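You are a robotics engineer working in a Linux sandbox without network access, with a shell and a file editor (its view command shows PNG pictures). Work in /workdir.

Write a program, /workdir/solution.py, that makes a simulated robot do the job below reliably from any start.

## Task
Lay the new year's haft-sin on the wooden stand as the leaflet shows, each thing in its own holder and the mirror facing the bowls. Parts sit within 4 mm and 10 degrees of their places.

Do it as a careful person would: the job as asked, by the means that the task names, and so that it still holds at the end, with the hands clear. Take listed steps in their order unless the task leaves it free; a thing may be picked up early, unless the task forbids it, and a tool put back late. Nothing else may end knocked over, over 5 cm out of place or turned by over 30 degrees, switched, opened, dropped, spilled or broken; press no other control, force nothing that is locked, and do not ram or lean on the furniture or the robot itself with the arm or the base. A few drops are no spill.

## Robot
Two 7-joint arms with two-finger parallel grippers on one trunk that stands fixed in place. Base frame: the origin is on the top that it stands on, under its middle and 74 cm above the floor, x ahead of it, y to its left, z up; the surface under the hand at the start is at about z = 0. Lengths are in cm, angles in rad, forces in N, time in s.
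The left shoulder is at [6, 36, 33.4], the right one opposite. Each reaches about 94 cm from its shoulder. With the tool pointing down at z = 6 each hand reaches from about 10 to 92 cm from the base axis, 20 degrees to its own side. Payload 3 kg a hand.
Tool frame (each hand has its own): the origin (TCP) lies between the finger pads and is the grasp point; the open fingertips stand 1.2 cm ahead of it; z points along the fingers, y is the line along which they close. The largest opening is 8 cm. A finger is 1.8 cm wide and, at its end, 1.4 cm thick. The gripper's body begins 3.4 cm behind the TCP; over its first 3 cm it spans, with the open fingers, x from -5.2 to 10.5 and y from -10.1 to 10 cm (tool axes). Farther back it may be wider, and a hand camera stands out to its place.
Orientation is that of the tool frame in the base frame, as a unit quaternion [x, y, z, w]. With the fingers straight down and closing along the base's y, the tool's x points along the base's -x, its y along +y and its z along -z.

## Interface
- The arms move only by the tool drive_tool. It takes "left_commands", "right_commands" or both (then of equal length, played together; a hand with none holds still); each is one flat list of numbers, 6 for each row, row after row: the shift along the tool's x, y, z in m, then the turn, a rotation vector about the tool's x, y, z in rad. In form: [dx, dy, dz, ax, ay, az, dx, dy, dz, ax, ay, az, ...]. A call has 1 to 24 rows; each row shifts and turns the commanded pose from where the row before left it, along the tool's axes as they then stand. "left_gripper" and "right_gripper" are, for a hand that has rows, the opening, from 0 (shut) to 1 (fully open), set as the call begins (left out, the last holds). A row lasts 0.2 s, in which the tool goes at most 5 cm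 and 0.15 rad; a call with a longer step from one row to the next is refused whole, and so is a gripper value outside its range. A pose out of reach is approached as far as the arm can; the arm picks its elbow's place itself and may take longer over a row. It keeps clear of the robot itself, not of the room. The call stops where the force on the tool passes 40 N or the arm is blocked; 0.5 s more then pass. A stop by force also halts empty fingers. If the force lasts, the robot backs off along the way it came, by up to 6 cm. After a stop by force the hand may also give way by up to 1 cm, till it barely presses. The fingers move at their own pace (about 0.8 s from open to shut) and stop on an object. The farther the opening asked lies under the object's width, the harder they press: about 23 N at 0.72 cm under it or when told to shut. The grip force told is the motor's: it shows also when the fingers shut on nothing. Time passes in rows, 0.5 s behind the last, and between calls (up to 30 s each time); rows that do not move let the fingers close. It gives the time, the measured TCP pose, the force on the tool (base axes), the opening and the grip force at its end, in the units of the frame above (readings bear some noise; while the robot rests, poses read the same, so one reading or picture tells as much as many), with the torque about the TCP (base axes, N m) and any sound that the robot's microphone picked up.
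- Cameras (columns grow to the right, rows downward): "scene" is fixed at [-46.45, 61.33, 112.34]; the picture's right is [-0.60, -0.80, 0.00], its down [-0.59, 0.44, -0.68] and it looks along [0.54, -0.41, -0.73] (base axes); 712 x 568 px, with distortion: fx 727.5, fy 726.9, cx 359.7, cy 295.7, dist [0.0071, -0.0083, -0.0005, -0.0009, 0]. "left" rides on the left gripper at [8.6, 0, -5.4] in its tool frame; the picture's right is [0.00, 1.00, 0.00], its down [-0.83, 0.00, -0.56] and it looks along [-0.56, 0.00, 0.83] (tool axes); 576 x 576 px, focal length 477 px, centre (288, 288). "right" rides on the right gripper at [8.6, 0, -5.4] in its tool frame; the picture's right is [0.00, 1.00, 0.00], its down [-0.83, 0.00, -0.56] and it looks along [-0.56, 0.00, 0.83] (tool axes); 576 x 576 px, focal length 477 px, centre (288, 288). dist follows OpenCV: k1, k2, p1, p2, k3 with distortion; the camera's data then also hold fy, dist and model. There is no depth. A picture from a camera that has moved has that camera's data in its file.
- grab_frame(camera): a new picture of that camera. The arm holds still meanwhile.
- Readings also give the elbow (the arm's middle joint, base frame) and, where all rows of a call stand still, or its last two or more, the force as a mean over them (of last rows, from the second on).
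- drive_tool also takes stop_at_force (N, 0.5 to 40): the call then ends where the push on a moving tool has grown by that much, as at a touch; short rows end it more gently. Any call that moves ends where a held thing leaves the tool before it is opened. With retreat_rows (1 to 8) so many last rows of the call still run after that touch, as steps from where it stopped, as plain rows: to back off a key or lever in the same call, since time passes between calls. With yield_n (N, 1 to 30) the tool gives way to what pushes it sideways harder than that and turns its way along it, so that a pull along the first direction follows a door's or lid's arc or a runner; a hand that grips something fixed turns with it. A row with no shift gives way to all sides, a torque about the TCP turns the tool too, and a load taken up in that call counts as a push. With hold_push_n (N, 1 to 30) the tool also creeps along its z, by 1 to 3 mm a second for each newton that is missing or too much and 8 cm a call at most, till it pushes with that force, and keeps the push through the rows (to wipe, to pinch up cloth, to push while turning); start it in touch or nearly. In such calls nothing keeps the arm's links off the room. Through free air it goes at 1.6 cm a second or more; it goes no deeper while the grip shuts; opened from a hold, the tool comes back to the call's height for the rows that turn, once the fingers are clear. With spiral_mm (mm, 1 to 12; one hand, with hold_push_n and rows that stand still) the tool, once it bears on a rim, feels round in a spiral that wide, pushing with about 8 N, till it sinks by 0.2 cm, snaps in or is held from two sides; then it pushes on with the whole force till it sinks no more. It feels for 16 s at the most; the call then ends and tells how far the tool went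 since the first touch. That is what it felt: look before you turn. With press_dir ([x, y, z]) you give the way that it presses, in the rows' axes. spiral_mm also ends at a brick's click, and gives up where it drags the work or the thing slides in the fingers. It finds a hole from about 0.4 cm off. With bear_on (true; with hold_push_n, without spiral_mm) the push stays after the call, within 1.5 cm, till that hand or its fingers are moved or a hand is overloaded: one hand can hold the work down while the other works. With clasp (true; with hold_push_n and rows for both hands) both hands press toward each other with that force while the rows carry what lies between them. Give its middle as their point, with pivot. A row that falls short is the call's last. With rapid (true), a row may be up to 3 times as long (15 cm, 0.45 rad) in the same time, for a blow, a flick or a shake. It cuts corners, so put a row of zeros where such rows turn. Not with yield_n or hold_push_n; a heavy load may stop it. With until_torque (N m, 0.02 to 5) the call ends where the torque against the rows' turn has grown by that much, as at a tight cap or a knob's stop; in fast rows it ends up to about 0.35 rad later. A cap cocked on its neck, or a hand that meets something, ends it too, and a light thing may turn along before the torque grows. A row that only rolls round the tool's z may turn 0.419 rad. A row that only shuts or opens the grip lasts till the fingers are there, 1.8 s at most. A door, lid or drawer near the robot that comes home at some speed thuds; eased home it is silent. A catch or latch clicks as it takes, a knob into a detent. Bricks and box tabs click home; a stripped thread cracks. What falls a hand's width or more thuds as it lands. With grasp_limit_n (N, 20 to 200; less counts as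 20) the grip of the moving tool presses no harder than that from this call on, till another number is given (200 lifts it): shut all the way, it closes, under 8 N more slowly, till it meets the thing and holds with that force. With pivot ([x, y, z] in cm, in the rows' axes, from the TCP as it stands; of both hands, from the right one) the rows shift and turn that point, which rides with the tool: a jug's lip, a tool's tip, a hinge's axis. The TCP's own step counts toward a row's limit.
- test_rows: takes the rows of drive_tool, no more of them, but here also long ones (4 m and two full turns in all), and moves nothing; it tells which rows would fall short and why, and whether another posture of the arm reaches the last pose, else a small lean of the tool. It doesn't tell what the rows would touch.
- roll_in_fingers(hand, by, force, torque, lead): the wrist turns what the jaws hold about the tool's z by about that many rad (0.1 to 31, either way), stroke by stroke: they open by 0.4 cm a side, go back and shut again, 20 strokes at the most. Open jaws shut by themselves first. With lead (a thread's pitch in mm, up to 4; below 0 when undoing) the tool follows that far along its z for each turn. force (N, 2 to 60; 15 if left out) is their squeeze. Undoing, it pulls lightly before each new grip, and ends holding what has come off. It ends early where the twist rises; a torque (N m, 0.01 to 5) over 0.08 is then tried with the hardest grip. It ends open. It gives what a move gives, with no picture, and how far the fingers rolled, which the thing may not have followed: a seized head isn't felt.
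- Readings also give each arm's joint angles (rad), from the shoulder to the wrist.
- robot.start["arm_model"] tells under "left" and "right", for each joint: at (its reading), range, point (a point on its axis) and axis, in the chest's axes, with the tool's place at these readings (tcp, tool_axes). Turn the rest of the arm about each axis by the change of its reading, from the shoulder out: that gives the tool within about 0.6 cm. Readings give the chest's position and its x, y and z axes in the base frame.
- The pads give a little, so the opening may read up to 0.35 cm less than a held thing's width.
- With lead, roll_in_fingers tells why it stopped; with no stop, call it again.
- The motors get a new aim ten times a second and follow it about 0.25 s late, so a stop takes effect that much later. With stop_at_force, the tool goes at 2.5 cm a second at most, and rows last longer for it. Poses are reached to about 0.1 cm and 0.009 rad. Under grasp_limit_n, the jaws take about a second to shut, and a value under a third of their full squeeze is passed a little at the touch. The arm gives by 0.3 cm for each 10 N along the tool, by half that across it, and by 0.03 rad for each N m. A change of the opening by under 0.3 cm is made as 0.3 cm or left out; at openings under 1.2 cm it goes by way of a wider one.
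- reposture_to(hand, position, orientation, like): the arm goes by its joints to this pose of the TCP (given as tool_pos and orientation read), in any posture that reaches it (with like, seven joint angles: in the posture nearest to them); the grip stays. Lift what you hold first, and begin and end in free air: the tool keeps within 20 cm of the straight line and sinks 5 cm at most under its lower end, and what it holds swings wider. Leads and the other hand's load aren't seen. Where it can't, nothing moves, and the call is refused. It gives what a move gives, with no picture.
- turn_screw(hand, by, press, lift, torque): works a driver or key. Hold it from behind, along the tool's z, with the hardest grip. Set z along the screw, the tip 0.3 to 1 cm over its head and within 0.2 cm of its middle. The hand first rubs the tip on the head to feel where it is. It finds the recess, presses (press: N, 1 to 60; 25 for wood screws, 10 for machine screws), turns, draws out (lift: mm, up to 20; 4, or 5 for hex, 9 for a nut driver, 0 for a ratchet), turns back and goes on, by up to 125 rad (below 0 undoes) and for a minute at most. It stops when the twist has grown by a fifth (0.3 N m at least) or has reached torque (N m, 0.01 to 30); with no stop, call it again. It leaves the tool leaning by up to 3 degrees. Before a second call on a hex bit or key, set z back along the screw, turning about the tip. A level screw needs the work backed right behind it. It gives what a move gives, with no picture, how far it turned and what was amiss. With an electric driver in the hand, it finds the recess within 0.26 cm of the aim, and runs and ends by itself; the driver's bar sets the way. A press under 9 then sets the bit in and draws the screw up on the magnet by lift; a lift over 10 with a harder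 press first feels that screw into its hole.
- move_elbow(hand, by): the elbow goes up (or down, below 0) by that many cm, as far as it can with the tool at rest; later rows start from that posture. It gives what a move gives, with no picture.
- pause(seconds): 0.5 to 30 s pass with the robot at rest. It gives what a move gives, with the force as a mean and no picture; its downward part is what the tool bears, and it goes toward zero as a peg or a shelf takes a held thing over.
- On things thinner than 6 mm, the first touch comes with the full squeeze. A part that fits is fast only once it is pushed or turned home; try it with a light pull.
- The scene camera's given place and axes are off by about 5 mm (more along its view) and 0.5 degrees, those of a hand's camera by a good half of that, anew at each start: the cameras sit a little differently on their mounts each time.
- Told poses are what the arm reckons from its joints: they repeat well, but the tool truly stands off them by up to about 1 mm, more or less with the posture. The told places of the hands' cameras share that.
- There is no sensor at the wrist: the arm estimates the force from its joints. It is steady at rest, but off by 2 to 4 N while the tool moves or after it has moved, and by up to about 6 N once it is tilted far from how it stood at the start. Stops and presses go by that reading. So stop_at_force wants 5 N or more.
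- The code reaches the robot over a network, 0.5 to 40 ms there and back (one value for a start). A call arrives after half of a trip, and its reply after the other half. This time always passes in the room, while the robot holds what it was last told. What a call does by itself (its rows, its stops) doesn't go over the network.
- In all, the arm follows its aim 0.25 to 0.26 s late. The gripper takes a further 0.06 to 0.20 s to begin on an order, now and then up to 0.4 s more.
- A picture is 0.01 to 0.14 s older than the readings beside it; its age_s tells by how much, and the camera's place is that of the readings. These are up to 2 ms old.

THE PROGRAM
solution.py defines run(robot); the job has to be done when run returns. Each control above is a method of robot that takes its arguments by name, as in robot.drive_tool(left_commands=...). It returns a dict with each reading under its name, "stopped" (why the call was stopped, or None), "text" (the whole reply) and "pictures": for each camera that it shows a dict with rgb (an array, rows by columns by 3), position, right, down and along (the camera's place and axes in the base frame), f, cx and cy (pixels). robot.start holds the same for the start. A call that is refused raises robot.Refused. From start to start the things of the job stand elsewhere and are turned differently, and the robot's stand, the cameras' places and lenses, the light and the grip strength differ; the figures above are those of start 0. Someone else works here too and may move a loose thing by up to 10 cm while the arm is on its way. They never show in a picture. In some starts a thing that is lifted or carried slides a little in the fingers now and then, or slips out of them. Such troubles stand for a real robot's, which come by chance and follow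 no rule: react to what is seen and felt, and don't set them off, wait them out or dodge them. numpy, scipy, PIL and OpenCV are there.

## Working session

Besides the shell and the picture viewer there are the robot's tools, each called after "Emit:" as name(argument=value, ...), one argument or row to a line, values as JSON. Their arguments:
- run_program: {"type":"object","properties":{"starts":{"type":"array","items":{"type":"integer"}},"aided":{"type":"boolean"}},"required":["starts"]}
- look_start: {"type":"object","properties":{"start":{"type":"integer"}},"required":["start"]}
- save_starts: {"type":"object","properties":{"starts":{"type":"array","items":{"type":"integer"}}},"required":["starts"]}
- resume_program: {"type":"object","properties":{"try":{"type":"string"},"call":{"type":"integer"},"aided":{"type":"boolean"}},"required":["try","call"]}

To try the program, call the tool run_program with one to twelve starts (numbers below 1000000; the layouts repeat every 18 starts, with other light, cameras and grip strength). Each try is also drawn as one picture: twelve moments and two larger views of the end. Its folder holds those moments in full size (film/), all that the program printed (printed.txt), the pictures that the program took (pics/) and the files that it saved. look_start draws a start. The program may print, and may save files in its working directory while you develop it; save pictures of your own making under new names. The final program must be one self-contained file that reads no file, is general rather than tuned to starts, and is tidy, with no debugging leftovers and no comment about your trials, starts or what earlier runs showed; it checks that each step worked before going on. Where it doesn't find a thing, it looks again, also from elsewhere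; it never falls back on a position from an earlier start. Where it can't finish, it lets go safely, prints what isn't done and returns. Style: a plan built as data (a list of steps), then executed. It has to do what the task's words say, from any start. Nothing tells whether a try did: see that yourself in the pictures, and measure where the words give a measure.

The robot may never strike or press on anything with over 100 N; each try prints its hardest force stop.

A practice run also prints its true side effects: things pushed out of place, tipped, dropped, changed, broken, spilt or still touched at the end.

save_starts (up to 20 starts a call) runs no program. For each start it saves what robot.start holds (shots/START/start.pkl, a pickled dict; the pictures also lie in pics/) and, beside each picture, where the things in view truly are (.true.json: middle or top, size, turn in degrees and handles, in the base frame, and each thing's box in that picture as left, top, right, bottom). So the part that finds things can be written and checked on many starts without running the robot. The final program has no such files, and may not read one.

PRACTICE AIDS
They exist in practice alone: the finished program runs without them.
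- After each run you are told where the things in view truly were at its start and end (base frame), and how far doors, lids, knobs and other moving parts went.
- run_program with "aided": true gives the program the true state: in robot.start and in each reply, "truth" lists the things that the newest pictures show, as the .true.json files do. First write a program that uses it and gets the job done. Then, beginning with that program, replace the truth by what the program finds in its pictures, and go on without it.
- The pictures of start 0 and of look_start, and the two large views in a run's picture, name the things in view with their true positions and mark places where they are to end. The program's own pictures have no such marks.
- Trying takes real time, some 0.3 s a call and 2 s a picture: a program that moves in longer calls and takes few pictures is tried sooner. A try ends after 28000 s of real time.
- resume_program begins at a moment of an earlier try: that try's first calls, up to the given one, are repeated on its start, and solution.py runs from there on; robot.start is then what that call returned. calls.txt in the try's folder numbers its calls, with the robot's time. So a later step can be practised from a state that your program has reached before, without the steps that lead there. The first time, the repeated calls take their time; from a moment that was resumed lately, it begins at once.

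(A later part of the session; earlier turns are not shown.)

```bash
cd /workdir && cat dev/p3_sight.py
```

```text
# ------------------------------------------------------------------------------ measuring in pictures

EDGE = 0.05                        # least step of the log brightness over a pixel that is an edge
OFFSET_STEP = 0.5                  # pixels between the samples across an outline
CELL, MAP_CORNER, MAP_CELLS = 0.5, (-15.0, -95.0), (210, 380)      # the map of the table
CHANCE = np.random.default_rng(0).uniform(-1, 1, (1500, 6)) * (np.arange(1500) > 0)[:, None]


class View:
    """One picture of a hand's camera."""

    def __init__(self, arm, picture):
        self.arm, self.told = arm, camera_frame(picture)
        self.tool = self.told @ np.linalg.inv(arm.camera_mount)
        self.focal, self.centre = picture["f"], np.array([picture["cx"], picture["cy"]]) - 0.5
        self.screens = np.split(moved(self.tool, finger_points(arm.gap)), 2)
        self.rgb = picture["rgb"].astype(np.float32)
        self.whole = np.pad(np.ones(np.array(self.rgb.shape[:2]) - 4, np.float32), 2)
        self.log = cv2.GaussianBlur(np.log(self.rgb + 20), (0, 0), 0.7)
        self.glare = self.rgb.min(2) > 235
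        tint = np.log(cv2.GaussianBlur(self.rgb, (0, 0), 0.8) + 8)
        table = ((np.ptp(tint, axis=2) < 0.4) & (self.rgb.max(2) < 250) & (self.rgb.min(2) > 60)
                 & (self.mask() > 0))
        if table.mean() > 0.1:
            arm.white = np.median(tint[table][::7], axis=0)
        red, green, blue = np.moveaxis(tint - arm.white, 2, 0)
        self.saturation, self.hue = cv2.cartToPolar(red - green, green - blue, angleInDegrees=True)
        self.brightness = (red + green + blue) / 3
        self.colours = {}

    @property
    def frame(self):
        return self.told @ self.arm.camera_fix

    def colour(self, name):
        """One where the picture has this colour, else zero."""
        if name not in self.colours:
            hue, leeway, (dull, vivid), (dark, bright) = COLOURS[name]
            self.colours[name] = ((np.abs((self.hue - hue + 180) % 360 - 180) <= leeway)
                                  & (self.saturation >= dull) & (self.saturation <= vivid)
                                  & (self.brightness >= dark) & (self.brightness <= bright)
                                  ).astype(np.float32)
        return self.colours[name]

    def project(self, points, frame=None):
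        frame = self.frame if frame is None else frame
        local = (points - frame[:3, 3]) @ frame[:3, :3]
        return local[..., :2] / np.maximum(local[..., 2:], 0.5) * self.focal + self.centre

    def telling(self, colour):
        """Where the picture can tell this colour: glare looks pale, whatever lies under it."""
        return ~self.glare | (COLOURS[colour][3][1] >= 1)

    def mask(self, shapes=()):
        """One where neither a hand nor these convex shapes are in the way, else zero."""
        mask = self.whole.copy()
        for i, shape in enumerate([*self.screens, *shapes]):
            if ((shape - self.frame[:3, 3]) @ self.frame[:3, 2]).max() > 1:
                hull = cv2.convexHull(self.project(shape).astype(np.int32))
                cv2.fillConvexPoly(mask, hull, 0)
                cv2.polylines(mask, [hull], True, 0, 15 if i < len(self.screens) else 3)
        return mask

    def mask_for(self, thing, things, heap=True):
        """The mask that leaves out what stands between the camera and the thing."""
        def away(other):
            return np.linalg.norm(other.place[:2] - self.frame[:2, 3]) - 0.5 * other.kind.hull[:, 2].max()
        nearer = [other for other in things if other is not thing and not other.kind.floor
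                  and (thing.kind.floor or away(other) < away(thing))]
        return self.mask([moved(other.frame, other.kind.hull) for other in nearer if other.kind.grip]
                         + [moved(thing.frame, shape) for shape in thing.kind.heap if heap])

    def shows(self, thing, things=()):
        """The share of the thing that is in the picture and not behind something."""
        mask = self.mask_for(thing, things, heap=False)
        return sample(mask, self.project(moved(thing.frame, thing.kind.hull))).mean()

    def laid_flat(self, image, z):
        """The image as it falls on the cells of the table's map, at height z."""
        lens = np.array([[self.focal, 0, self.centre[0]], [0, self.focal, self.centre[1]], [0, 0, 1]])
        cells = np.c_[(0, CELL, 0), (CELL, 0, 0), (*MAP_CORNER, z) - self.frame[:3, 3]]
        flat = cv2.warpPerspective(image, lens @ self.frame[:3, :3].T @ cells, MAP_CELLS[::-1],
                                   flags=cv2.INTER_LINEAR | cv2.WARP_INVERSE_MAP)
        return flat * float(z < self.frame[2, 3] - 2)

    def outline(self, frame, shapes, spacing=4):
        """Points of the shapes, in their own frame, along their outlines; and the normals there."""
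        points, normals = [], []
        for shape in shapes:
            pixels = self.project(moved(frame, shape))
            order = cv2.convexHull(pixels.astype(np.float32), returnPoints=False)[:, 0]
            sides = pixels[np.roll(order, -1)] - pixels[order]
            lengths = np.linalg.norm(sides, axis=1)
            ends = np.cumsum(lengths)
            at = np.linspace(0, ends[-1], int(np.clip(ends[-1] / spacing, 12, 400)), endpoint=False)
            side = np.searchsorted(ends, at, "right")
            rest = ((ends[side] - at) / lengths[side])[:, None]
            points.append(shape[order][side] * rest + shape[np.roll(order, -1)][side] * (1 - rest))
            normals.append(sides[side, ::-1] * (1, -1) / lengths[side, None])
        return np.vstack(points), np.vstack(normals)

    def contours(self, frame, kind):
        """The outlines of a kind of thing, with what the camera sees of its bands or its tenon."""
        points, normals = self.outline(frame, kind.outlines)
        if kind.bands:
            more, across = self.outline(frame, kind.bands)
            outward = (more - kind.middle) * (1, 1, 0.7)
            toward = (self.frame[:3, 3] - frame[:3, 3]) @ frame[:3, :3] - more
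            shown = (outward * toward).sum(1) > 0.3 * np.prod(np.linalg.norm([outward, toward], axis=2), 0)
        elif kind.tenon and frame[2, 3] > STAND_TOP + 2:
            more, across = self.outline(frame, kind.tenon, spacing=1)
            apart = self.project(moved(frame, more))[:, None] - self.project(moved(frame, points))
            shown = (apart * normals).sum(2).max(1) > 3
        else:
            return points, normals
        return np.vstack([points, more[shown]]), np.vstack([normals, across[shown]])

    def edges(self, pixels, normals, reach, mask, vivid):
        """The strength of edges across an outline, up to reach pixels to either side."""
        offsets = np.arange(-reach - OFFSET_STEP, reach + 1.5 * OFFSET_STEP, OFFSET_STEP)
        spots = pixels[:, None] + offsets[:, None] * normals[:, None]
        along = normals[:, None, ::-1] * (1, -1)
        shades = sample(self.log, np.array([spots - along, spots, spots + along]))
        shades = vivid * shades + (vivid ** -0.5 - vivid) * shades.mean(-1, keepdims=True)
        before, after, shades = shades[0], shades[2], shades.mean(0)
        across = np.linalg.norm(shades[:, 2:] - shades[:, :-2], axis=2)
        strength = np.maximum(across - np.linalg.norm(after - before, axis=2)[:, 1:-1] / 2, 0)
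        return np.where(sample(mask, spots[:, 1:-1]) > 0.99, strength, np.nan)


def sample(image, pixels):
    """The image at these places; zero outside it."""
    flat = pixels.reshape(-1, 2).astype(np.float32)
    table = np.pad(flat, ((0, -len(flat) % 1024), (0, 0))).reshape(-1, 1024, 2)
    values = cv2.remap(image, table, None, cv2.INTER_LINEAR).reshape(-1, *image.shape[2:])
    return values[:len(flat)].reshape(pixels.shape[:-1] + image.shape[2:])


def nearest_edges(strength, reach):
    """For each row of strengths the offset of the edge that it most likely means, or nan."""
    offsets = np.linspace(-reach, reach, strength.shape[1])[1:-1]
    low, mid, high = strength[:, :-2], strength[:, 1:-1], strength[:, 2:]
    worth = np.where((mid >= low) & (mid > high) & (mid > EDGE), mid, 0)
    best = np.argmax(worth * np.exp(-(offsets / reach) ** 2), 1)
    low, mid, high, worth = (part[np.arange(len(best)), best] for part in (low, mid, high, worth))
    fine = OFFSET_STEP / 2 * (low - high) / np.minimum(low - 2 * mid + high, -1e-6)
    return np.where(worth > 0, offsets[best] + fine, np.nan)


@dataclass
class Fit:
    frame: np.ndarray
    agreed: float                  # share of the outline in view that lies on an edge
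    seen: float                    # share of the outline that is in view


def nudged(frame, pivot, change):
    """The frame shifted and turned about a pivot pose, in that pose's axes."""
    return pivot @ pose(change[:3], change[3:6]) @ np.linalg.inv(pivot) @ frame


def fit_outline(views, masks, kind, frame, spread, pivot=None, camera_spread=None):
    """Move a frame till the outlines of this kind of thing lie on the edges in the views.

    spread tells how far it may be off along and about the axes of the pivot; with
    camera_spread the place of the views' camera on its hand is corrected too.
    """
    pivot = frame if pivot is None else pivot
    arm, first_fix = views[0].arm, views[0].arm.camera_fix
    scale = np.r_[spread, np.zeros(6) if camera_spread is None else camera_spread]
    loose = np.flatnonzero(scale)

    def placed(values):
        change = np.zeros(12)
        change[loose] = values * scale[loose]
        return nudged(frame, pivot, change), pose(change[6:9], change[9:])

    def linearised(values, reach):
        """Edge strengths across all outlines, and how each value shifts the outlines."""
        steps = np.vstack([0 * values, 0.01 * np.eye(len(values))])
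        frames, fixes = zip(*[placed(values + step) for step in steps])
        parts = [(view, mask, kind, frames) for view, mask in zip(views, masks)]
        if camera_spread is not None:
            parts += [(view, view.whole, OPEN_PADS, [view.tool] * len(steps)) for view in views]
        strengths, slopes = [], []
        for view, mask, shown, places in parts:
            points, normals = view.contours(places[0], shown)
            pixels = np.array([view.project(moved(at, points), view.frame @ fix)
                               for at, fix in zip(places, fixes)])
            strengths.append(view.edges(pixels[0], normals, reach, mask, shown.vivid))
            slopes.append(((pixels[1:] - pixels[0]) * normals).sum(2).T / 0.01)
        return np.vstack(strengths), np.vstack(slopes)

    values = np.zeros(len(loose))
    for width in (1.5, 0.5, 0.2) if camera_spread is None else ():
        slopes = linearised(values, 1)[1]
        reach = int(np.clip(width * np.percentile(np.abs(slopes).sum(1), 80), 2, 60))
        strength = np.minimum(np.nan_to_num(linearised(values, reach)[0], nan=EDGE / 2), 3 * EDGE)
        strength = cv2.GaussianBlur(strength, (0, 1), 0.5 + reach / 12)
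        every = -(-len(slopes) // 300)
        trials = width * CHANCE[:, :len(values)]
        columns = np.rint((trials @ slopes[::every].T + reach) / OFFSET_STEP).astype(int)
        worth = strength[np.arange(0, len(slopes), every), np.clip(columns, 0, strength.shape[1] - 1)]
        values = values + trials[np.argmax(worth.mean(1) * (1 - 0.02 * np.square(values + trials).sum(1)))]
    for reach in (2, 2, 2) if camera_spread is None else (10, 8, 6, 4, 3, 2, 2, 2):
        strength, slopes = linearised(values, reach)
        offsets = nearest_edges(strength, reach)
        found = ~np.isnan(offsets)
        step = np.zeros(len(values))
        for _ in range(4):
            weight = 0.5 / (1 + np.square((offsets[found] - slopes[found] @ step) / (reach / 4)))
            weighted = slopes[found].T * weight
            step = np.linalg.solve(weighted @ slopes[found] + np.eye(len(values)),
                                   weighted @ offsets[found] - values)
        values = values + step
    frame, fix = placed(values)
    arm.camera_fix = first_fix @ fix
    in_view = ~np.isnan(strength).any(1)
    on_edge = np.abs(offsets - slopes @ step)[in_view] < 1.0
    return Fit(frame, on_edge.sum() / max(in_view.sum(), 20), in_view.mean())


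def calibrate(views, stand):
    """Set the camera of these views right by the open pads and the stand; gives the stand's fit."""
    shifts = []
    for view in views:
        pads = fit_outline([view], [view.whole], OPEN_PADS, view.tool, (0.35, 0.35, 0.35, 0, 0, 0))
        shifts.append((view.tool[:3, 3] - pads.frame[:3, 3]) @ view.frame[:3, :3])
    views[0].arm.camera_fix = views[0].arm.camera_fix @ pose(np.median(shifts, 0))
    masks, spread = [view.mask() for view in views], (1, 1, 0, 0, 0, 2 * DEG)
    rough = fit_outline(views, masks, stand.kind, stand.frame, spread)
    return fit_outline(views, masks, stand.kind, rough.frame, spread,
                       camera_spread=(0.3, 0.3, 0.3, 0.01, 0.01, 0.01))
```

```bash
cd /workdir && cat dev/p4_find.py dev/p5_route.py
```

```text
# ------------------------------------------------------------------------------ finding things

FOUND = 0.4                        # the least quality of a sighting that counts


def likely_frames(views, masks, kind, count):
    """The places on the table where the kind's colours match best."""
    shares = {}
    for colour, points in kind.marks.items():
        for z in np.unique(points[:, 2]):
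            hits = 0
            for view, mask in zip(views, masks):
                known = mask * view.telling(colour)
                hits = hits + view.laid_flat(np.dstack([view.colour(colour) * known, known]), z)
            shares[colour, z] = (hits[..., 0] + 0.03) / (hits[..., 1] + 0.1)
    headings = [0.0] if kind.round else np.arange(-180, 180, 5) * DEG
    scores = np.ones((len(headings), *MAP_CELLS), np.float32)
    for score, yaw in zip(scores, headings):
        for colour, points in kind.marks.items():
            cells = np.rint(moved(pose(turn=(0, 0, yaw)), points)[:, :2] / CELL).astype(int)
            share = sum(np.roll(shares[colour, z], -cell, (0, 1)) for cell, z in zip(cells, points[:, 2]))
            score *= (share / len(points)) ** (1 / len(kind.marks))
    best = scores.max(0)
    standing_out = cv2.GaussianBlur(best, (0, 0), 1) - 0.6 * cv2.GaussianBlur(best, (0, 0), 4 / CELL)
    frames = []
    for _ in range(count):
        row, column = np.unravel_index(np.argmax(standing_out), MAP_CELLS)
        if standing_out[row, column] < 0.15:
            break
        place = (MAP_CORNER[0] + row * CELL, MAP_CORNER[1] + column * CELL, 0)
        frames.append(pose(place, (0, 0, headings[np.argmax(scores[:, row, column])])))
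        cv2.circle(standing_out, (int(column), int(row)), int(3 / CELL), 0, -1)
    return frames


def likeness(view, thing):
    """How well the colours at the thing's marks bear it out: 0 to 1, and 0 if they are hidden."""
    kind, shares = thing.kind, []
    for colour, points in kind.marks.items():
        pixels = view.project(moved(thing.frame, points))
        known = sample(view.mask() * view.telling(colour), pixels) > 0.99
        if known.mean() < 0.3:
            return 0.0
        shares.append(min(1.0, 1.2 * sample(view.colour(colour), pixels)[known].mean()))
    rough = np.abs(np.diff(sample(view.brightness, pixels)[known])).mean()
    unlike = max(0.0, kind.rough[0] - rough, rough - kind.rough[1])
    return np.prod(shares) ** (1 / len(shares)) / (1 + (unlike / 0.04) ** 2)


def measured(views, thing, things, spread, pivot=None):
    """The thing as its outline in the views places it."""
    masks = [view.mask_for(thing, things) for view in views]
    fit = fit_outline(views, masks, thing.kind, thing.frame, spread, pivot)
    seen = replace(thing, frame=fit.frame, agreed=fit.agreed)
    seen.quality = (max(likeness(view, seen) for view in views)
                    * min(1.0, fit.agreed / thing.kind.crisp) * min(1.0, fit.seen / 0.35))
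    return seen


def remeasured(views, thing, things, across):
    """The thing where it rests, if it is no farther than this from where it was thought to be."""
    if lies(thing.frame):
        return measured(views, thing, things, (across, across, 0.1, 0, 0.05, 0.2), axial(thing))
    swaying = {"mirror": (0, 0.07, 0.05), "candle": (0.02, 0.02, 0)}.get(thing.name, (0, 0, 0))
    return measured(views, thing, things, (across, across, 0, *swaying))


def axial(thing):
    """A level frame in the middle of a thing, with x the way that it is tilted."""
    return pose(thing.middle, np.arctan2(thing.frame[1, 2], thing.frame[0, 2]) * UP)


def contained(view, thing):
    """One if the thing's colour ends at its outline, down to zero if it goes on all round."""
    if not thing.kind.round or len(thing.kind.marks) > 1:
        return 1.0
    points, normals = view.outline(thing.frame, [thing.kind.hull])
    outside = view.project(moved(thing.frame, points)) + 3 * normals
    return np.clip(1.1 - 2 * sample(view.colour(*thing.kind.marks), outside).mean(), 0, 1)


def faced(views, thing):
    """The thing's frame; a mirror's is turned round if its dark back shows where its glass should be."""
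    if thing.name != "mirror":
        return thing.frame
    points = moved(thing.frame, grid([0], np.linspace(-3, 3, 5), [5, 7, 9, 11]))
    votes = 0.0
    for view in views:
        toward = view.frame[:3, 3] - points.mean(0)
        back = sample(view.colour("plum") * view.mask(), view.project(points)).mean()
        votes -= (back > 0.7) * (toward @ thing.frame[:3, 0]) / np.linalg.norm(toward)
    return thing.frame @ pose(turn=np.pi * UP * (votes > 0.25))


def grounded(frame, things):
    """The frame, lifted onto what is there to stand on."""
    floors = [thing.kind.floor for thing in things
              if thing.solids()[0].distance(np.array([*frame[:2, 3], 0.3])) < 0]
    return shifted(frame, max(floors, default=0.0) * UP)


def hiding(views, things):
    """Masks for the views that leave out these things."""
    return [view.mask([moved(thing.frame, thing.kind.hull) for thing in things]) for view in views]


def sightings(views, name, things):
    """Upright things of this kind that the views may show."""
    kind = KINDS[name]
    deceiving = [thing for thing in things if thing.name in ("leaflet", "mirror") and kind.round]
    found = []
    frames = likely_frames(views, hiding(views, deceiving), kind, kind.count + 3)
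    if name == "stand":
        frames += [frame @ pose(turn=np.pi * UP) for frame in frames[:1]]
    for frame in frames:
        guess = Thing(name, grounded(frame, things) if kind.grip else frame)
        if name == "mirror":
            guess.frame = guess.frame @ pose(turn=np.pi * UP * (frame[0, 0] < 0))
            guess.frame = faced(views, guess)
        spread = (1, 1, 0, 0, 0, 0) if kind.round else (1.2, 1.2, 0, 0, 0, 4 * DEG)
        for view in sorted(views, key=lambda view: -likeness(view, guess))[:3]:
            if likeness(view, guess):
                seen = measured([view], guess, things, spread)
                seen.quality *= contained(view, seen) * view.shows(seen) ** 2 if kind.grip else 1
                found.append(seen)
    return found


def find(views, names, things):
    """The best sightings of these kinds, no two in the same place nor in one that is taken."""
    found = []
    seen = [thing for name in names if views for thing in sightings(views, name, things)]
    for thing in sorted(seen, key=lambda thing: -thing.quality):
        rivals = [other for other in things + found if (other.kind.grip > 0) == (thing.kind.grip > 0)]
        if (thing.quality > FOUND and sum(other.name == thing.name for other in rivals) < thing.kind.count
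                and all(np.linalg.norm((other.place - thing.place)[:2]) > 3 for other in rivals)):
            found.append(thing)
    return found


def fallen_guesses(views, name, things):
    """Poses in which a thing of this kind may lie where the views show its colour."""
    kind = KINDS[name]
    masks = hiding(views, [thing for thing in things if not thing.kind.floor])
    for fall in kind.falls:
        rest = at_rest(kind, fall * DEG)
        marks = {colour: np.round(moved(rest, points) / CELL) * CELL for colour, points in kind.marks.items()}
        turns = np.arange(0, 360, 45 if kind.stout else 180) * DEG
        for frame in likely_frames(views, masks, replace(kind, marks=marks, round=False), 2):
            for turn in turns:
                yield Thing(name, grounded(frame, things) @ pose(turn=turn * UP) @ rest)


def find_anyhow(views, name, things):
    """The best sighting of a thing of this kind, upright or fallen, in several views; or None."""
    found = []
    for guess in [*find(views, [name], things), *fallen_guesses(views, name, things)]:
        showing = [view for view in views if view.shows(guess, things) > 0.6]
        if len(showing) > 1:
            for spread in (1.0, 1.0, 0.4, 0.15, 0.2, 0.3), (0.3, 0.3, 0.2, 0.05, 0.1, 0.1):
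                guess = measured(showing, guess, things, spread, axial(guess))
            found.append(guess)
    return max((thing for thing in found if thing.quality > FOUND), key=lambda thing: thing.agreed, default=None)


# ------------------------------------------------------------------------------ planning a transfer

TRAVEL_HEIGHT = 30.0               # of the empty hand, over everything on the table
ENTRY = 6.0                        # the last stretch to a grasp goes along the fingers
PLAY = 1.5                         # how much wider than the thing the jaws open
HAND_ROOM, LINK_ROOM, CARRY_ROOM = 0.35, 1.0, 1.8      # the least clearances
CARRY_HEIGHT = 6.0                 # the least for a load, so that it passes over a stray bowl
CARRY_STEPS = 10
LEAN_COST = 4.0                    # for each rad of lean
ALL_YAWS = np.arange(-180, 180, 4) * DEG
RIGHTING_LEANS = np.arange(-84, 37, 8) * DEG           # at which a fallen thing may be taken up


@dataclass
class Route:
    """How one arm takes a thing from where it stands to its goal."""
    arm: Arm
    joints: np.ndarray             # the posture over the thing
    carry: np.ndarray              # stances from over the thing to over the goal
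    path: np.ndarray               # all the tool's poses, from over the thing to clear of the goal
    cost: float


def jaw_yaw(frame, kind):
    """The yaw, up to half a turn, at which the jaws lie right for a thing; None if any will do."""
    if lies(frame):
        return np.arctan2(frame[1, 2], frame[0, 2])
    return None if kind.round else heading(frame) + np.pi / 2


def grasp_pose(frame, kind, yaw, lean):
    """Where the tool takes a thing, with the fingertips off the ground."""
    tool = backed(tool_pose([*moved(frame, kind.grip * UP[None])[0], yaw, lean]), kind.short)
    room = moved(tool, finger_points(0))[:, 2].min() - moved(frame, kind.hull)[:, 2].min()
    return shifted(tool, max(0.0, HAND_ROOM + 0.05 - room) * UP)


def as_held(tool, frame, kind):
    """A thing's frame in the tool's, once the jaws have centred it and set it square."""
    held = np.linalg.inv(tool) @ frame
    grip = held[:3, 3] + kind.grip * held[:3, 2]
    held = pose(turn=turn_onto(held[:3, 2], held[:3, 2] * (1, 0, 1))) @ held
    return shifted(held, grip * (1, 0, 1) - held[:3, 3] - kind.grip * held[:3, 2])


def tool_for(planned, held, goal, kind):
    """The tool pose, turned as like the planned one as may be, that sets what it holds at the goal."""
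    if not kind.round:
        return goal @ np.linalg.inv(held)
    tool = pose(turn=turn_onto((planned @ held)[:3, 2], goal[:3, 2])) @ planned
    return shifted(tool, goal[:3, 3] - (tool @ held)[:3, 3])


def backed(tool, by):
    return shifted(tool, -by * tool[..., :3, 2])


def at_height(tool, z):
    return shifted(tool, np.multiply.outer(z - tool[..., 2, 3], UP))


def way_out(tool):
    """Poses (..., n, 4, 4) that take an open hand from a grasp to the travel height."""
    entry = backed(tool, ENTRY)
    heights = np.linspace(entry[..., 2, 3], TRAVEL_HEIGHT, 4)
    return np.stack([backed(tool, ENTRY / 2), *[at_height(entry, z) for z in heights]], -3)


def skyline(solids):
    """For each cell of the table's map, the height that keeps clear of the solids."""
    rows, columns = (corner + CELL * np.arange(count) for corner, count in zip(MAP_CORNER, MAP_CELLS))
    heights = np.full(MAP_CELLS, CARRY_HEIGHT)
    for solid in solids:
        centre, size = solid.frame[:3, 3], np.linalg.norm(solid.span) + solid.grown + CARRY_ROOM
        near = np.ix_(np.abs(rows - centre[0]) < size, np.abs(columns - centre[1]) < size)
        top = centre[2] + np.abs(solid.frame[2, :3]) @ solid.span + solid.grown
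        if 0 < top and 2 * centre[2] - top < TRAVEL_HEIGHT:
            over = solid.distance(grid(rows[near[0]], columns[near[1]], centre[2:])) < CARRY_ROOM
            heights[near] = np.maximum(heights[near], (top + CARRY_ROOM) * over.reshape(heights[near].shape))
    return heights


def carries(arm, starts, ends, load, heights):
    """The lowest level ways between stances, round the arm's foot or nearer to it."""
    foot = complex(*arm.chain.shoulder[:2])
    first, last = (stances[:, 0] + 1j * stances[:, 1] - foot for stances in (starts, ends))
    part = np.linspace(0, 1, 3 * CARRY_STEPS + 1)[:, None]
    straight = first + part * (last - first)
    arc = (abs(first) + part * (abs(last) - abs(first))) * np.exp(
        1j * (np.angle(first) + part * (np.angle(last) - np.angle(first))))
    ways = []
    for bulge in (arc, straight, straight * (1 - part * (1 - part))):
        way = np.swapaxes(starts + part[..., None] * (ends - starts), 0, 1)
        way[..., 0], way[..., 1], way[..., 2] = (bulge.T + foot).real, (bulge.T + foot).imag, 0
        points = moved(tool_pose(way), load)
        cells = np.clip(np.rint((points[..., :2] - MAP_CORNER) / CELL).astype(int), 0, np.array(MAP_CELLS) - 1)
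        needed = (heights[cells[..., 0], cells[..., 1]] - points[..., 2]).max((1, 2))
        way[..., 2] = np.maximum(needed, np.maximum(starts[:, 2], ends[:, 2]) + 3)[:, None]
        ways.append(way[:, ::3])
    ways = np.array(ways)
    return ways[np.argmin(ways[:, :, 0, 2] + np.arange(3)[:, None], 0), np.arange(len(starts))]


def squeeze(room, least, ample):
    """What it costs to have only this much room: nothing if it is ample, endless under the least."""
    return np.where(room < least, np.inf, 3 * np.clip((ample - room) / (ample - least), 0, 1) ** 2)


def crowding(own, world):
    """What an arm's tight room costs; the robot guards its own parts, so there it may be tried."""
    return squeeze(own, -1.0, 5) + 6 * np.maximum(0, LINK_ROOM - own) + squeeze(world, LINK_ROOM, 5)


def roomy_stances(frame, held, yaws, lean, gap, solids):
    """The stances at which the open hand fits round a thing, and what their tightness costs."""
    stances = np.array([(0, 0, 0, yaw, lean) for yaw in yaws])
    stances[:, :3] = frame[:3, 3] - tool_pose(stances)[:, :3, :3] @ held[:3, 3]
    room = np.min([clearance(moved(backed(tool_pose(stances), by), hand_points(gap)), solids)
                   for by in np.linspace(0, ENTRY, 3)], 0)
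    sectors = np.array_split(np.arange(len(yaws)), min(18, len(yaws)))
    best = [sector[np.argmax(room[sector])] for sector in sectors if room[sector].max() > HAND_ROOM]
    return stances[best], squeeze(room[best], HAND_ROOM, 1.6)


def footholds(arm, stances, costs, solids):
    """The postures in which the arm reaches the stances: each one's stance, joints and cost."""
    index, q = arm.chain.postures(tool_pose(stances))
    costs = costs[index] + 2 * arm.chain.strain(q) + crowding(*arm.chain.room(q, *solids))
    return stances[index], q, costs


def routes_with(arm, picks, places, load, solids, heights):
    """The routes that one arm has between roomy stances."""
    chain = arm.chain
    picks, pick_q, pick_cost = footholds(arm, *picks, solids)
    if not np.isfinite(pick_cost).any():
        return []
    places, place_q, place_cost = footholds(arm, *places, solids)
    costs = pick_cost[:, None] + place_cost + 0.3 * np.abs(pick_q[:, None] - place_q).sum(2)
    order = np.argsort(costs, None)[:np.isfinite(costs).sum()]
    for batch in range(0, min(len(order), 240), 40):
        i, j = np.tile(np.unravel_index(order[batch:batch + 40], costs.shape), 2)
        starts, ends = picks[i], places[j]
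        turn = wrapped(ends[:, 3] - starts[:, 3])
        ends[:, 3] = starts[:, 3] + turn - 2 * np.pi * np.sign(turn) * (np.arange(len(i)) >= len(i) / 2)
        carry = carries(arm, starts, ends, load, heights)
        grasp, release = tool_pose(starts)[:, None], tool_pose(ends)[:, None]
        rising, rises = chain.follow(pick_q[i], way_out(grasp[:, 0]))
        onward = np.concatenate([tool_pose(carry), release, way_out(release[:, 0])], 1)
        carrying, arrives = chain.follow(pick_q[i], onward)
        q = np.concatenate([rising, carrying], 1)
        good = np.flatnonzero(rises & arrives & (carry[:, 0, 2] < TRAVEL_HEIGHT + 5))
        if len(good):
            cost = (costs[i, j][good] + 2 * chain.strain(q[good]).max(1) + 0.15 * carry[good, 0, 2]
                    + crowding(*chain.room(q[good], *solids)).max(1))
            path = np.concatenate([way_out(grasp[:, 0])[:, -4::-1], grasp, onward[:, :-3], onward[:, -1:]], 1)
            found = [Route(arm, rising[k, -1], carry[k], path[k], c) for k, c in zip(good, cost) if c < np.inf]
            if found:
                return found
    return []


def holds(thing, goal):
    """Ways to hold a thing, the plainest first: cost, then yaws and lean at it and at the goal.

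    A fallen thing is stood up by a change of the lean on the way.
    """
    kind = thing.kind
    yaws = [jaw_yaw(frame, kind) for frame in (thing.frame, goal)]
    righting = tilt(thing.frame) if lies(thing.frame) and not lies(goal) else 0.0
    found = []
    for lean in RIGHTING_LEANS if righting else np.array(kind.leans) * DEG:
        for half in (0.0,) if yaws[0] is None else (0.0, np.pi):
            first, last = (ALL_YAWS if yaw is None else [yaw + half] for yaw in yaws)
            leans = np.array([lean, lean + righting * np.cos(half)])
            if -95 * DEG < leans[1] < 60 * DEG:
                cost = LEAN_COST * (np.abs(leans - kind.leans[0] * DEG) + np.maximum(leans, 0)).max()
                found.append((cost, first, leans[0], last, leans[1]))
    return sorted(found, key=lambda hold: hold[0])


def plan_routes(arms, thing, goal, things):
    """The ways to bring the thing to the goal, the best first."""
    kind, routes = thing.kind, []
    low = [TABLE] + [solid for other in things if other is not thing for solid in other.solids()]
    standing = WALL + MAST + low
    heights = skyline(standing + [solid for arm in arms for solid in arm.chain.foot])
    for cost, pick_yaws, pick_lean, place_yaws, place_lean in holds(thing, goal):
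        if routes and min(route.cost for route in routes) < 5 + cost:
            break
        frame = thing.frame if lies(thing.frame) else pose(thing.place, heading(thing.frame) * UP)
        held = np.linalg.inv(grasp_pose(frame, kind, pick_yaws[0], pick_lean)) @ frame
        load = np.vstack([hand_points(kind.width)[::2], *[solid.at(held).filling() for solid in kind.solids]])
        picks = roomy_stances(frame, held, pick_yaws, pick_lean, kind.width + PLAY, standing)
        places = roomy_stances(goal, held, place_yaws, place_lean, kind.width + PLAY, standing)
        for arm, idle in zip(arms, arms[::-1]) if len(picks[0]) and len(places[0]) else ():
            solids = MAST + idle.chain.solids(PARKED), WALL, low
            routes += [replace(route, cost=route.cost + cost)
                       for route in routes_with(arm, picks, places, load, solids, heights)]
    return sorted(routes, key=lambda route: route.cost)


def varied(routes, count=6):
    """The best routes of which no two are alike."""
    chosen = []
    for route in routes:
        if all(route.arm is not other.arm or np.abs(route.joints - other.joints).max() > 0.6
               or abs(route.carry[-1, 3] - other.carry[-1, 3]) > 0.8 for other in chosen):
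            chosen.append(route)
    return chosen[:count]


def free_spots(arms, thing, things):
    """Poses for the thing on the table with room all round, those handy for both arms first."""
    spots = grid(np.arange(12, 64, 3), np.arange(-57, 58, 3), [0])
    solids = WALL + MAST + [solid for arm in arms for solid in arm.chain.foot]
    solids += [solid for other in things if other is not thing for solid in other.solids()]
    room = clearance(spots[:, None] + 1.5 * UP, solids, enough=12.0)
    reach = np.array([np.linalg.norm(spots[:, :2] - arm.chain.shoulder[:2], axis=1) for arm in arms])
    chosen = []
    for i in np.argsort(np.square((reach - 48) / 12).sum(0) - room):
        if room[i] > 5 and all(np.linalg.norm(spots[i] - spot) > 9 for spot in [thing.place, *chosen]):
            chosen.append(spots[i])
    upright = [pose(spot) for spot in chosen[:8] if thing.kind.stout]
    lying = [pose(spot, turn * DEG * UP) @ at_rest(thing.kind, tilt(thing.frame))
             for spot in chosen[:4] for turn in range(0, 360, 60) if lies(thing.frame)]
    return upright + lying


def detours(arms, thing, goal, things):
    """Moves, of the thing or of one in its way, after which it can be brought to the goal."""
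    loose = [other for other in things if other is thing or other.kind.stout and not other.holder]
    for mover in sorted(loose, key=lambda other: np.linalg.norm(other.place - thing.place))[:4]:
        for spot in free_spots(arms, mover, things):
            after = [replace(other, frame=spot) if other is mover else other for other in things]
            if (plan_routes(arms, mover, spot, things)
                    and plan_routes(arms, after[things.index(thing)], goal, after)):
                yield mover, spot
```

```bash
cd /workdir && cat dev/p6_scene.py dev/p7_job.py
```

```text
# ------------------------------------------------------------------------------ looking about

# Views of the table, for the left hand and mirrored for the right: target, distance, yaw, lean.
SURVEY = [((50, 16, 0), 58, 0, -15), ((18, 18, 0), 55, 0, -45), ((18, 56, 0), 55, 40, -35),
          ((50, 52, 0), 58, 10, -15)]
STAND_VIEWS = [(70, -22), (0, -5), (-90, -15), (-160, -28)]
SEARCH_SPOTS = grid([8, 28, 48, 66], np.linspace(-66, 66, 7), [0])
UNSEEN = {"leaflet": box((45, 80), (-90, 90), (0, 27)),       # where these may be till they are found
          "mirror": box((-5, 80), (-90, 90), (0, 18))}
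MOVABLE = [name for name, kind in KINDS.items() if kind.grip]
FINDING_ORDER = [["stand"], ["leaflet"], ["rack"], ["egg rest"], ["mirror"], MOVABLE]


class Scene:
    """What is known of the table, and the looks of the empty hands that keep it up to date."""

    def __init__(self, robot):
        readings = dict(robot.start)
        self.arms = [Arm(robot, readings, side) for side in ("left", "right")]
        self.things, self.last_seen = [], {}

    def named(self, name):
        return next((thing for thing in self.things if thing.name == name), None)

    def missing(self, names):
        return [name for name in names
                if sum(thing.name == name for thing in self.things) < KINDS[name].count]

    def lose(self, thing, place):
        self.things.remove(thing)
        self.last_seen[thing.name] = np.array([*place[:2], 2.0])

    def other(self, arm):
        return self.arms[arm is self.arms[0]]

    def room_along(self, arm, postures):
        """The room that the arm has in these postures: to the robot, and to everything else."""
        idle = self.other(arm)
        standing = [solid for thing in self.things for solid in thing.solids()]
        standing += [solid for name, solid in UNSEEN.items() if not self.named(name)]
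        return arm.chain.room(postures, MAST + idle.chain.solids(idle.joints), [TABLE, *WALL, *standing])

    def travel(self, arm, q):
        """Take the empty hand to a posture, over everything on the table; tells whether it could."""
        def cost(way):
            own, world = self.room_along(arm, way)
            slack = max(0.0, LINK_ROOM + 0.5 - min(world[0], world[-1]))
            return crowding(np.maximum(own, -1), world + slack).max() + 0.01 * len(way)

        if arm.tool[2, 3] < TRAVEL_HEIGHT - 1:
            arm.drive([at_height(arm.tool, TRAVEL_HEIGHT)])
        if arm.gap < OPEN - 0.2:
            arm.set_gap(OPEN)
        tried = []
        while np.abs(arm.joints - q).max() > 0.03:
            ways = joint_ways(arm.joints, q)
            costs = [np.inf if i in tried else cost(way) for i, way in enumerate(ways)]
            tried.append(np.argmin(costs))
            if min(costs) == np.inf:
                return False
            if arm.swing(ways[tried[-1]]):
                break
        return True

    def take_over(self, arm):
        """Get the other arm out of this one's way."""
        self.travel(self.other(arm), PARKED)

    def ease(self, arm, postures):
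        """What it costs to look from these postures; endless where there is too little room."""
        own, world = self.room_along(arm, postures)
        return 2 * arm.chain.strain(postures) + crowding(own - 1.5, world - 1.0)

    def look_from(self, arm, target, distance, yaw, lean):
        """A list with the view from there, or an empty one if the arm can't get there."""
        self.take_over(arm)
        postures = arm.chain.postures(viewpoint(target, distance, yaw * arm.sign * DEG, lean * DEG)[None])[1]
        for q in postures:
            if self.ease(arm, q[None])[0] < np.inf and self.travel(arm, q):
                return [picture(arm)]
        return []

    def outlooks(self, arm, target, distances, leans, screens=()):
        """Postures with a free sight of the target, the easiest first: cost, the view's yaw, joints."""
        screens = [*screens, *MAST, *[solid for one in self.arms for solid in one.chain.foot]]
        screens += [solid for thing in self.things for solid in thing.solids()
                    if not thing.kind.floor and np.linalg.norm((thing.middle - target)[:2]) > 2]
        sides = grid(distances, np.arange(-180, 180, 15) * DEG, np.array(leans) * DEG)
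        tools = np.array([viewpoint(target, *side) for side in sides])
        index, postures = arm.chain.postures(tools)
        if not len(index):
            return []
        sights = np.linspace(target, moved(tools[index], CAMERA_AT[None])[:, 0], 30, axis=1)[:, 2:]
        costs = self.ease(arm, postures) + 0.1 * sides[index, 0] + squeeze(clearance(sights, screens), 0.5, 2.5)
        return [(costs[i], sides[index[i], 1], postures[i]) for i in np.argsort(costs) if costs[i] < np.inf]

    def look_round(self, target, count):
        """Up to this many views of a place, from sides that are well apart."""
        views, yaws = [], []
        for arm in sorted(self.arms, key=lambda arm: abs(np.linalg.norm(target - arm.chain.shoulder) - 50)):
            self.take_over(arm)
            for _, yaw, q in self.outlooks(arm, target, (38, 48), (0, -15)):
                if all(abs(wrapped(yaw - other)) > 70 * DEG for other in yaws) and self.travel(arm, q):
                    views.append(picture(arm))
                    yaws.append(yaw)
                if len(views) == count:
                    return views
        return views

    def take_stock(self, names, views):
        """Enter what the views show of these kinds, and look for the rest where they show least."""
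        def enter(views):
            for group in FINDING_ORDER:
                self.things += find(views, self.missing(name for name in group if name in names), self.things)

        def coverage(spot):
            return sum(view.shows(Thing("apple", pose(spot)), self.things) > 0.9 for view in views)

        enter(views)
        for spot in sorted(SEARCH_SPOTS, key=coverage) if self.missing(names) else ():
            enter(self.look_round(spot, 2))
            if not self.missing(names):
                return

    def survey(self):
        """Find the stand, set the cameras right by its holders, and find everything round it."""
        for arm in self.arms:
            back = shifted(arm.tool, (min(0, 58 - arm.tool[0, 3]), 0, 2))
            arm.drive([back, at_height(back, 40)])
        for arm in sorted(self.arms, key=lambda arm: -arm.sign * arm.tool[1, 3]):
            self.travel(arm, PARKED)
        views = [view for arm in self.arms for target, *rest in SURVEY
                 for view in self.look_from(arm, np.array(target) * (1, arm.sign, 1), *rest)]
        self.take_stock(["stand"], views)
        stand = self.named("stand")
        if not stand:
            raise Trouble("the stand was not found")
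        top = stand.place + STAND_TOP * UP
        for arm in self.arms[::-1]:
            close = [view for side in STAND_VIEWS for view in self.look_from(arm, top, 42, *side)]
            fit = calibrate(close, stand) if len(close) > 1 else None
            if not fit or fit.agreed < 0.6:
                raise Trouble("the stand's holders could not be made out")
            stand.frame = arm.stand = fit.frame
            views += close
        self.take_stock(KINDS, views)

    def search(self, name):
        """Look for a thing, upright or fallen: where it was last seen, then all over the table."""
        near = self.last_seen.get(name, self.named("stand").place)
        for spot in [near, *sorted(SEARCH_SPOTS, key=lambda spot: np.linalg.norm(spot - near))]:
            glimpsed = find_anyhow(self.look_round(spot, 2), name, self.things)
            views = self.look_round(glimpsed.middle, 3) if glimpsed else []
            seen = find_anyhow(views, name, self.things) if glimpsed else None
            if seen:
                self.things.append(seen)
                for view in views:
                    self.refresh(view, but=seen)
                return
        raise Trouble(f"the {name} was not found")

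    def refresh(self, view, but=None):
        """Bring the loose things up to date with a view; gives those that it should show but doesn't."""
        unsure = [thing for thing in self.things if thing.kind.grip and not thing.holder and thing is not but]
        gone = []
        for thing in unsure[:]:
            if view.shows(thing, self.things) > 0.7:
                seen = remeasured([view], thing, self.things, 0.5)
                if seen.quality > FOUND:
                    thing.frame = seen.frame
                    unsure.remove(thing)
                else:
                    gone.append(thing)
        sure = [thing for thing in self.things if thing not in unsure]
        for seen in find([view], {thing.name for thing in unsure}, sure):
            thing = min((thing for thing in unsure if thing.name == seen.name),
                        key=lambda thing: np.linalg.norm(thing.place - seen.place))
            if not lies(thing.frame) and np.linalg.norm(thing.place - seen.place) < 13:
                thing.frame = seen.frame
                gone = [other for other in gone if other is not thing]
        return gone

    def review_stand(self, count):
        """Look whether the stand is still in its place, and follow it if not; gives the views."""
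        stand = self.named("stand")
        views = self.look_round(stand.place + STAND_TOP * UP, count)
        guesses = [stand, *find(views, ["stand"], [])] if views else []
        seen = max((measured(views, guess, self.things, (0.5, 0.5, 0, 0, 0, DEG)) for guess in guesses),
                   key=lambda seen: seen.agreed, default=stand)
        shift = seen.frame @ np.linalg.inv(stand.frame)
        if seen.quality > FOUND and np.linalg.norm(seen.place - stand.place) + 20 * abs(heading(shift)) > 0.4:
            for thing in [stand, *[thing for thing in self.things if thing.holder]]:
                thing.frame = shift @ thing.frame
            for arm in self.arms:
                arm.stand = shift @ arm.stand
        return views

    def stand_shift(self, view, near):
        """The move that takes the stand, round a pose on it, to where the view shows it."""
        stand = self.named("stand")
        seen = measured([view], replace(stand, frame=view.arm.stand), self.things,
                        (0.15, 0.15, 0.08, 0, 0, 0.2 * DEG), near)
        return seen.frame @ np.linalg.inv(stand.frame)


def picture(arm):
    """A view from the arm's camera, once the arm has come to rest."""
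    arm.call("pause", seconds=0.5)
    return View(arm, arm.robot.grab_frame(camera=arm.side)["pictures"][arm.side])


# ------------------------------------------------------------------------------ doing the job

HOVER = 2.5                        # of a foot over its holder, where both are measured
TOUCH = 6.0                        # N
SEAT_TRIES = [(0, 0), (0, 0), (0, 1), (0, -1), (1, 0), (-1, 0), (0, 2), (0, -2), (2, 0), (-2, 0)]
ATTEMPTS = 6
IN_PLACE, UPRIGHT = 0.35, 8 * DEG  # how far a thing that is laid may be off


class Job(Scene):
    """Takes the things to their holders."""

    def goal(self, holder):
        return self.named("stand").frame @ pose((HOLDERS[holder].x, HOLDERS[holder].y, STAND_TOP))

    def undone(self):
        return [step for step in PLAN if all(thing.holder != step["holder"] for thing in self.things)]

    def line_up(self, thing, goal):
        """Bring a hand over the thing, in a posture from which it can reach the goal; gives its route."""
        for _ in range(4):
            planned = [other.middle for other in self.things]
            for route in varied(plan_routes(self.arms, thing, goal, self.things)):
                self.take_over(route.arm)
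                if self.travel(route.arm, route.joints) and route.arm.can_follow(route.path):
                    break
            else:
                return None
            if thing in self.refresh(picture(route.arm)):
                self.lose(thing, thing.place)
                raise Trouble(f"the {thing.name} is not where it was seen")
            if all(np.linalg.norm(other.middle - was) < 1 for other, was in zip(self.things, planned)):
                return route
        raise Trouble(f"the things round the {thing.name} keep moving")

    def pick(self, route, thing):
        """Grasp the thing; gives its frame in the tool's."""
        arm, kind = route.arm, thing.kind
        yaw, lean = route.carry[0, 3:]

        def grasp():
            square = jaw_yaw(thing.frame, kind)
            return grasp_pose(thing.frame, kind, yaw if square is None else yaw + wrapped(2 * (square - yaw)) / 2, lean)

        entry = backed(grasp(), ENTRY)
        arm.move([at_height(entry, TRAVEL_HEIGHT), entry], gap=kind.width + PLAY)
        seen = remeasured([picture(arm)], thing, self.things, 0.4)
        if seen.quality < FOUND:
            raise Trouble(f"the {thing.name} is not under the hand")
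        thing.frame = seen.frame
        arm.move([backed(grasp(), ENTRY - 1)])
        if not arm.drive([grasp()], stop_at_force=10):
            arm.set_gap(0)
        if not grips(arm, thing):
            let_go(arm, thing)
            raise Trouble(f"the fingers did not get hold of the {thing.name}")
        return as_held(arm.tool, thing.frame, kind)

    def watch(self, arm, thing):
        """Bring the other hand to where it sees what this one holds, best from along the jaws."""
        screens = [ball(point, 0.5) for point in moved(arm.tool, hand_points(arm.gap))]
        screens += [ball(*one) for one in zip(arm.chain.balls(arm.joints[None])[1][0], LINK_RADII)]
        jaws = np.arctan2(arm.tool[1, 1], arm.tool[0, 1])
        outlooks = self.outlooks(self.other(arm), thing.place + 2 * UP, (30, 38, 46), (0, 15, 30), screens)
        outlooks.sort(key=lambda outlook: outlook[0] + 8 * np.sin(outlook[1] - jaws) ** 4)
        return any(self.travel(self.other(arm), q) for _, _, q in outlooks[:5])

    def sight_in_hand(self, arm, thing, held, goal, rim, watched):
        """Measure the held thing against the stand; gives its frame in the tool's, and the goal.

        It takes two views to follow a thing that has slid far in the fingers.
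        """
        views = [picture(arm)]
        tool = views[0].tool
        thing.frame = tool @ held
        shift = self.stand_shift(views[0], goal) if rim else np.eye(4)
        if watched:
            views.append(picture(self.other(arm)))
            views[1].screens += [*views[0].screens, moved(tool, HAND_BODY)]
            views[1].told = shift @ np.linalg.inv(self.stand_shift(views[1], goal)) @ views[1].told
        jaws = pose(tool[:3, 3], np.arctan2(-tool[0, 1], tool[1, 1]) * UP)
        fits = [measured(views, thing, self.things, size * np.array(thing.kind.slide), jaws)
                for size in ((1, 4) if watched else (1,))]
        thing.frame = fits[-1].frame if fits[-1].agreed > fits[0].agreed + 0.04 else fits[0].frame
        return np.linalg.inv(tool) @ thing.frame, shift @ goal

    def seat(self, route, thing, grasped, goal, rim):
        """Lower the thing inside a rim of this height, and feel that it stands on the bottom.

        A stout thing that catches on the rim a second time is left to slide in by itself.
        """
        arm, kind, planned = route.arm, thing.kind, tool_pose(route.carry[-1])
        held, seen, watched = grasped, goal, False
        for tried, aside in enumerate(SEAT_TRIES[:4 if kind.stout else None]):
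            arm.move([tool_for(planned, held, shifted(seen, (rim + HOVER) * UP), kind)], stride=2.0)
            thing.frame = arm.tool @ held
            watched = watched or (rim and (kind.watched or tried) and self.watch(arm, thing))
            check_grip(arm, thing)
            held, seen = self.sight_in_hand(arm, thing, grasped, goal, rim, watched)
            aim = shifted(seen, (*np.multiply(aside, kind.leeway), 0))
            arm.move([tool_for(planned, held, shifted(aim, (rim + HOVER - 0.5) * UP), kind)], stride=0.8)
            seated = shifted(arm.tool, aim[:3, 3] - (arm.tool @ held)[:3, 3])
            touched = arm.drive([shifted(seated, (rim + 0.5) * UP), shifted(seated, -UP)],
                                stride=(0.45, 0.2), stop_at_force=TOUCH)
            check_grip(arm, thing)
            thing.frame = arm.tool @ held
            enough = rim + 0.4 if kind.stout and tried else np.clip(0.55 * rim, 0.45, 0.8)
            if touched and thing.place[2] - seen[2, 3] < enough:
                return
            arm.move([shifted(arm.tool, UP)])
        raise Trouble(f"the {thing.name} does not go down into its place")

    def bring(self, route, thing, goal, rim=0.0):
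        """Take the thing to the goal. After trouble it is put back, or looked for if it has fallen."""
        arm, way = route.arm, tool_pose(route.carry)
        held = self.pick(route, thing)
        grasp = arm.tool
        try:
            arm.move([at_height(grasp, way[0, 2, 3])], stride=1.5)
            check_grip(arm, thing)
            arm.move(way, stride=3.0, swing=0.1)
            check_grip(arm, thing)
            self.seat(route, thing, held, goal, rim)
        except Trouble:
            arm.call("pause", seconds=1)
            self.take_over(arm)
            if grips(arm, thing):
                put_back(arm, way, grasp)
                thing.frame = arm.tool @ held
                let_go(arm, thing)
            else:
                self.lose(thing, arm.tool[:3, 3])
            raise
        self.take_over(arm)
        let_go(arm, thing)

    def sits(self, thing, goal, views, spread):
        """Whether the views, each set right by the stand, show the thing at the goal."""
        if not views:
            return False
        for view in views:
            view.told = np.linalg.inv(self.stand_shift(view, goal)) @ view.told
        seen = measured(views, thing, self.things, spread, pose(thing.middle))
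        thing.frame, thing.quality = faced(views, seen), seen.quality
        return (thing.quality > FOUND and np.linalg.norm(turn_between(goal, thing.frame)) < UPRIGHT
                and np.linalg.norm(thing.middle - moved(goal, thing.kind.middle[None])[0]) < IN_PLACE)

    def check(self, thing, holder, views):
        """Enter the thing as laid if it sits in the holder; where the views leave a doubt, look round it."""
        goal = thing.frame = self.goal(holder)
        laid = (self.sits(thing, goal, views, (0.3, 0.3, 0, 0.03, 0.03, 0)) and thing.quality > 0.8
                or self.sits(thing, goal, self.look_round(thing.middle, 3), (0.6, 0.6, 0.5, 0.12, 0.12, 0)))
        thing.holder = holder if laid else None
        if not laid and thing.quality < FOUND:
            self.lose(thing, goal[:3, 3])

    def make_way(self, thing, goal):
        """Set the thing, or one that stands in its way, down where that frees a route to the goal."""
        for mover, spot in islice(detours(self.arms, thing, goal, self.things), 4):
            route = self.line_up(mover, spot)
            if route:
                return self.bring(route, mover, spot)
        raise Trouble(f"no arm can bring the {thing.name} to its place")

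    def attempt(self, name, holder):
        """Try once to get a thing of this kind into the holder, or to clear the way for that."""
        goal = self.goal(holder)
        while self.missing([name]):
            self.search(name)
        thing = min((thing for thing in self.things if thing.name == name and not thing.holder),
                    key=lambda thing: np.linalg.norm(thing.place - goal[:3, 3]) - 1e3 * lies(thing.frame))
        if np.linalg.norm(thing.place - goal[:3, 3]) < IN_PLACE:
            self.check(thing, holder, [])
            if thing.holder or thing not in self.things:
                return
        route = self.line_up(thing, goal)
        if not route:
            return self.make_way(thing, goal)
        self.bring(route, thing, goal, HOLDERS[holder].top - STAND_TOP)
        self.check(thing, holder, [picture(route.arm)])

    def lay(self, step):
        """Do one step of the plan, beginning anew after each trouble."""
        trouble = Trouble(f"the {step['thing']} does not sit in its place")
        for _ in range(ATTEMPTS):
            try:
                self.attempt(step["thing"], step["holder"])
            except Trouble as latest:
                trouble = latest
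                self.review_stand(2)
            if step not in self.undone():
                return
        raise trouble

    def inspect(self):
        """Look over the whole stand, and strike out what no longer sits in its holder."""
        views = self.review_stand(4)
        for thing in [thing for thing in self.things if thing.holder]:
            self.check(thing, thing.holder, [view for view in views if view.shows(thing, self.things) > 0.5])


def grips(arm, thing):
    return 0.6 * thing.kind.width < arm.gap < thing.kind.width + 0.4


def check_grip(arm, thing):
    if not grips(arm, thing):
        raise Trouble(f"the {thing.name} is no longer in the fingers")


def let_go(arm, thing):
    arm.set_gap(thing.kind.width + PLAY)
    arm.move([backed(arm.tool, ENTRY)], stride=1.0)


def put_back(arm, way, grasp):
    """Take what the hand holds back along its way, and set it down where it was taken up."""
    nearest = np.argmin(np.linalg.norm(way[:, :2, 3] - arm.tool[:2, 3], axis=1))
    arm.drive([at_height(arm.tool, way[nearest, 2, 3]), *way[nearest::-1], shifted(grasp, 3 * UP)],
              stride=2.0, swing=0.1)
    arm.drive([at_height(arm.tool, grasp[2, 3] - 1)], stride=0.2, stop_at_force=TOUCH)


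def run(robot):
    job = Job(robot)
    try:
        job.survey()
        for _ in range(3):
            for step in job.undone():
                job.lay(step)
            job.inspect()
            if not job.undone():
                break
    except Trouble as trouble:
        print(f"Stopped: {trouble}.")
    for arm in job.arms:
        job.travel(arm, PARKED)
    for step in job.undone():
        print(f"Not done: step {step['step']}, the {step['thing']} into the {step['holder']}.")
```

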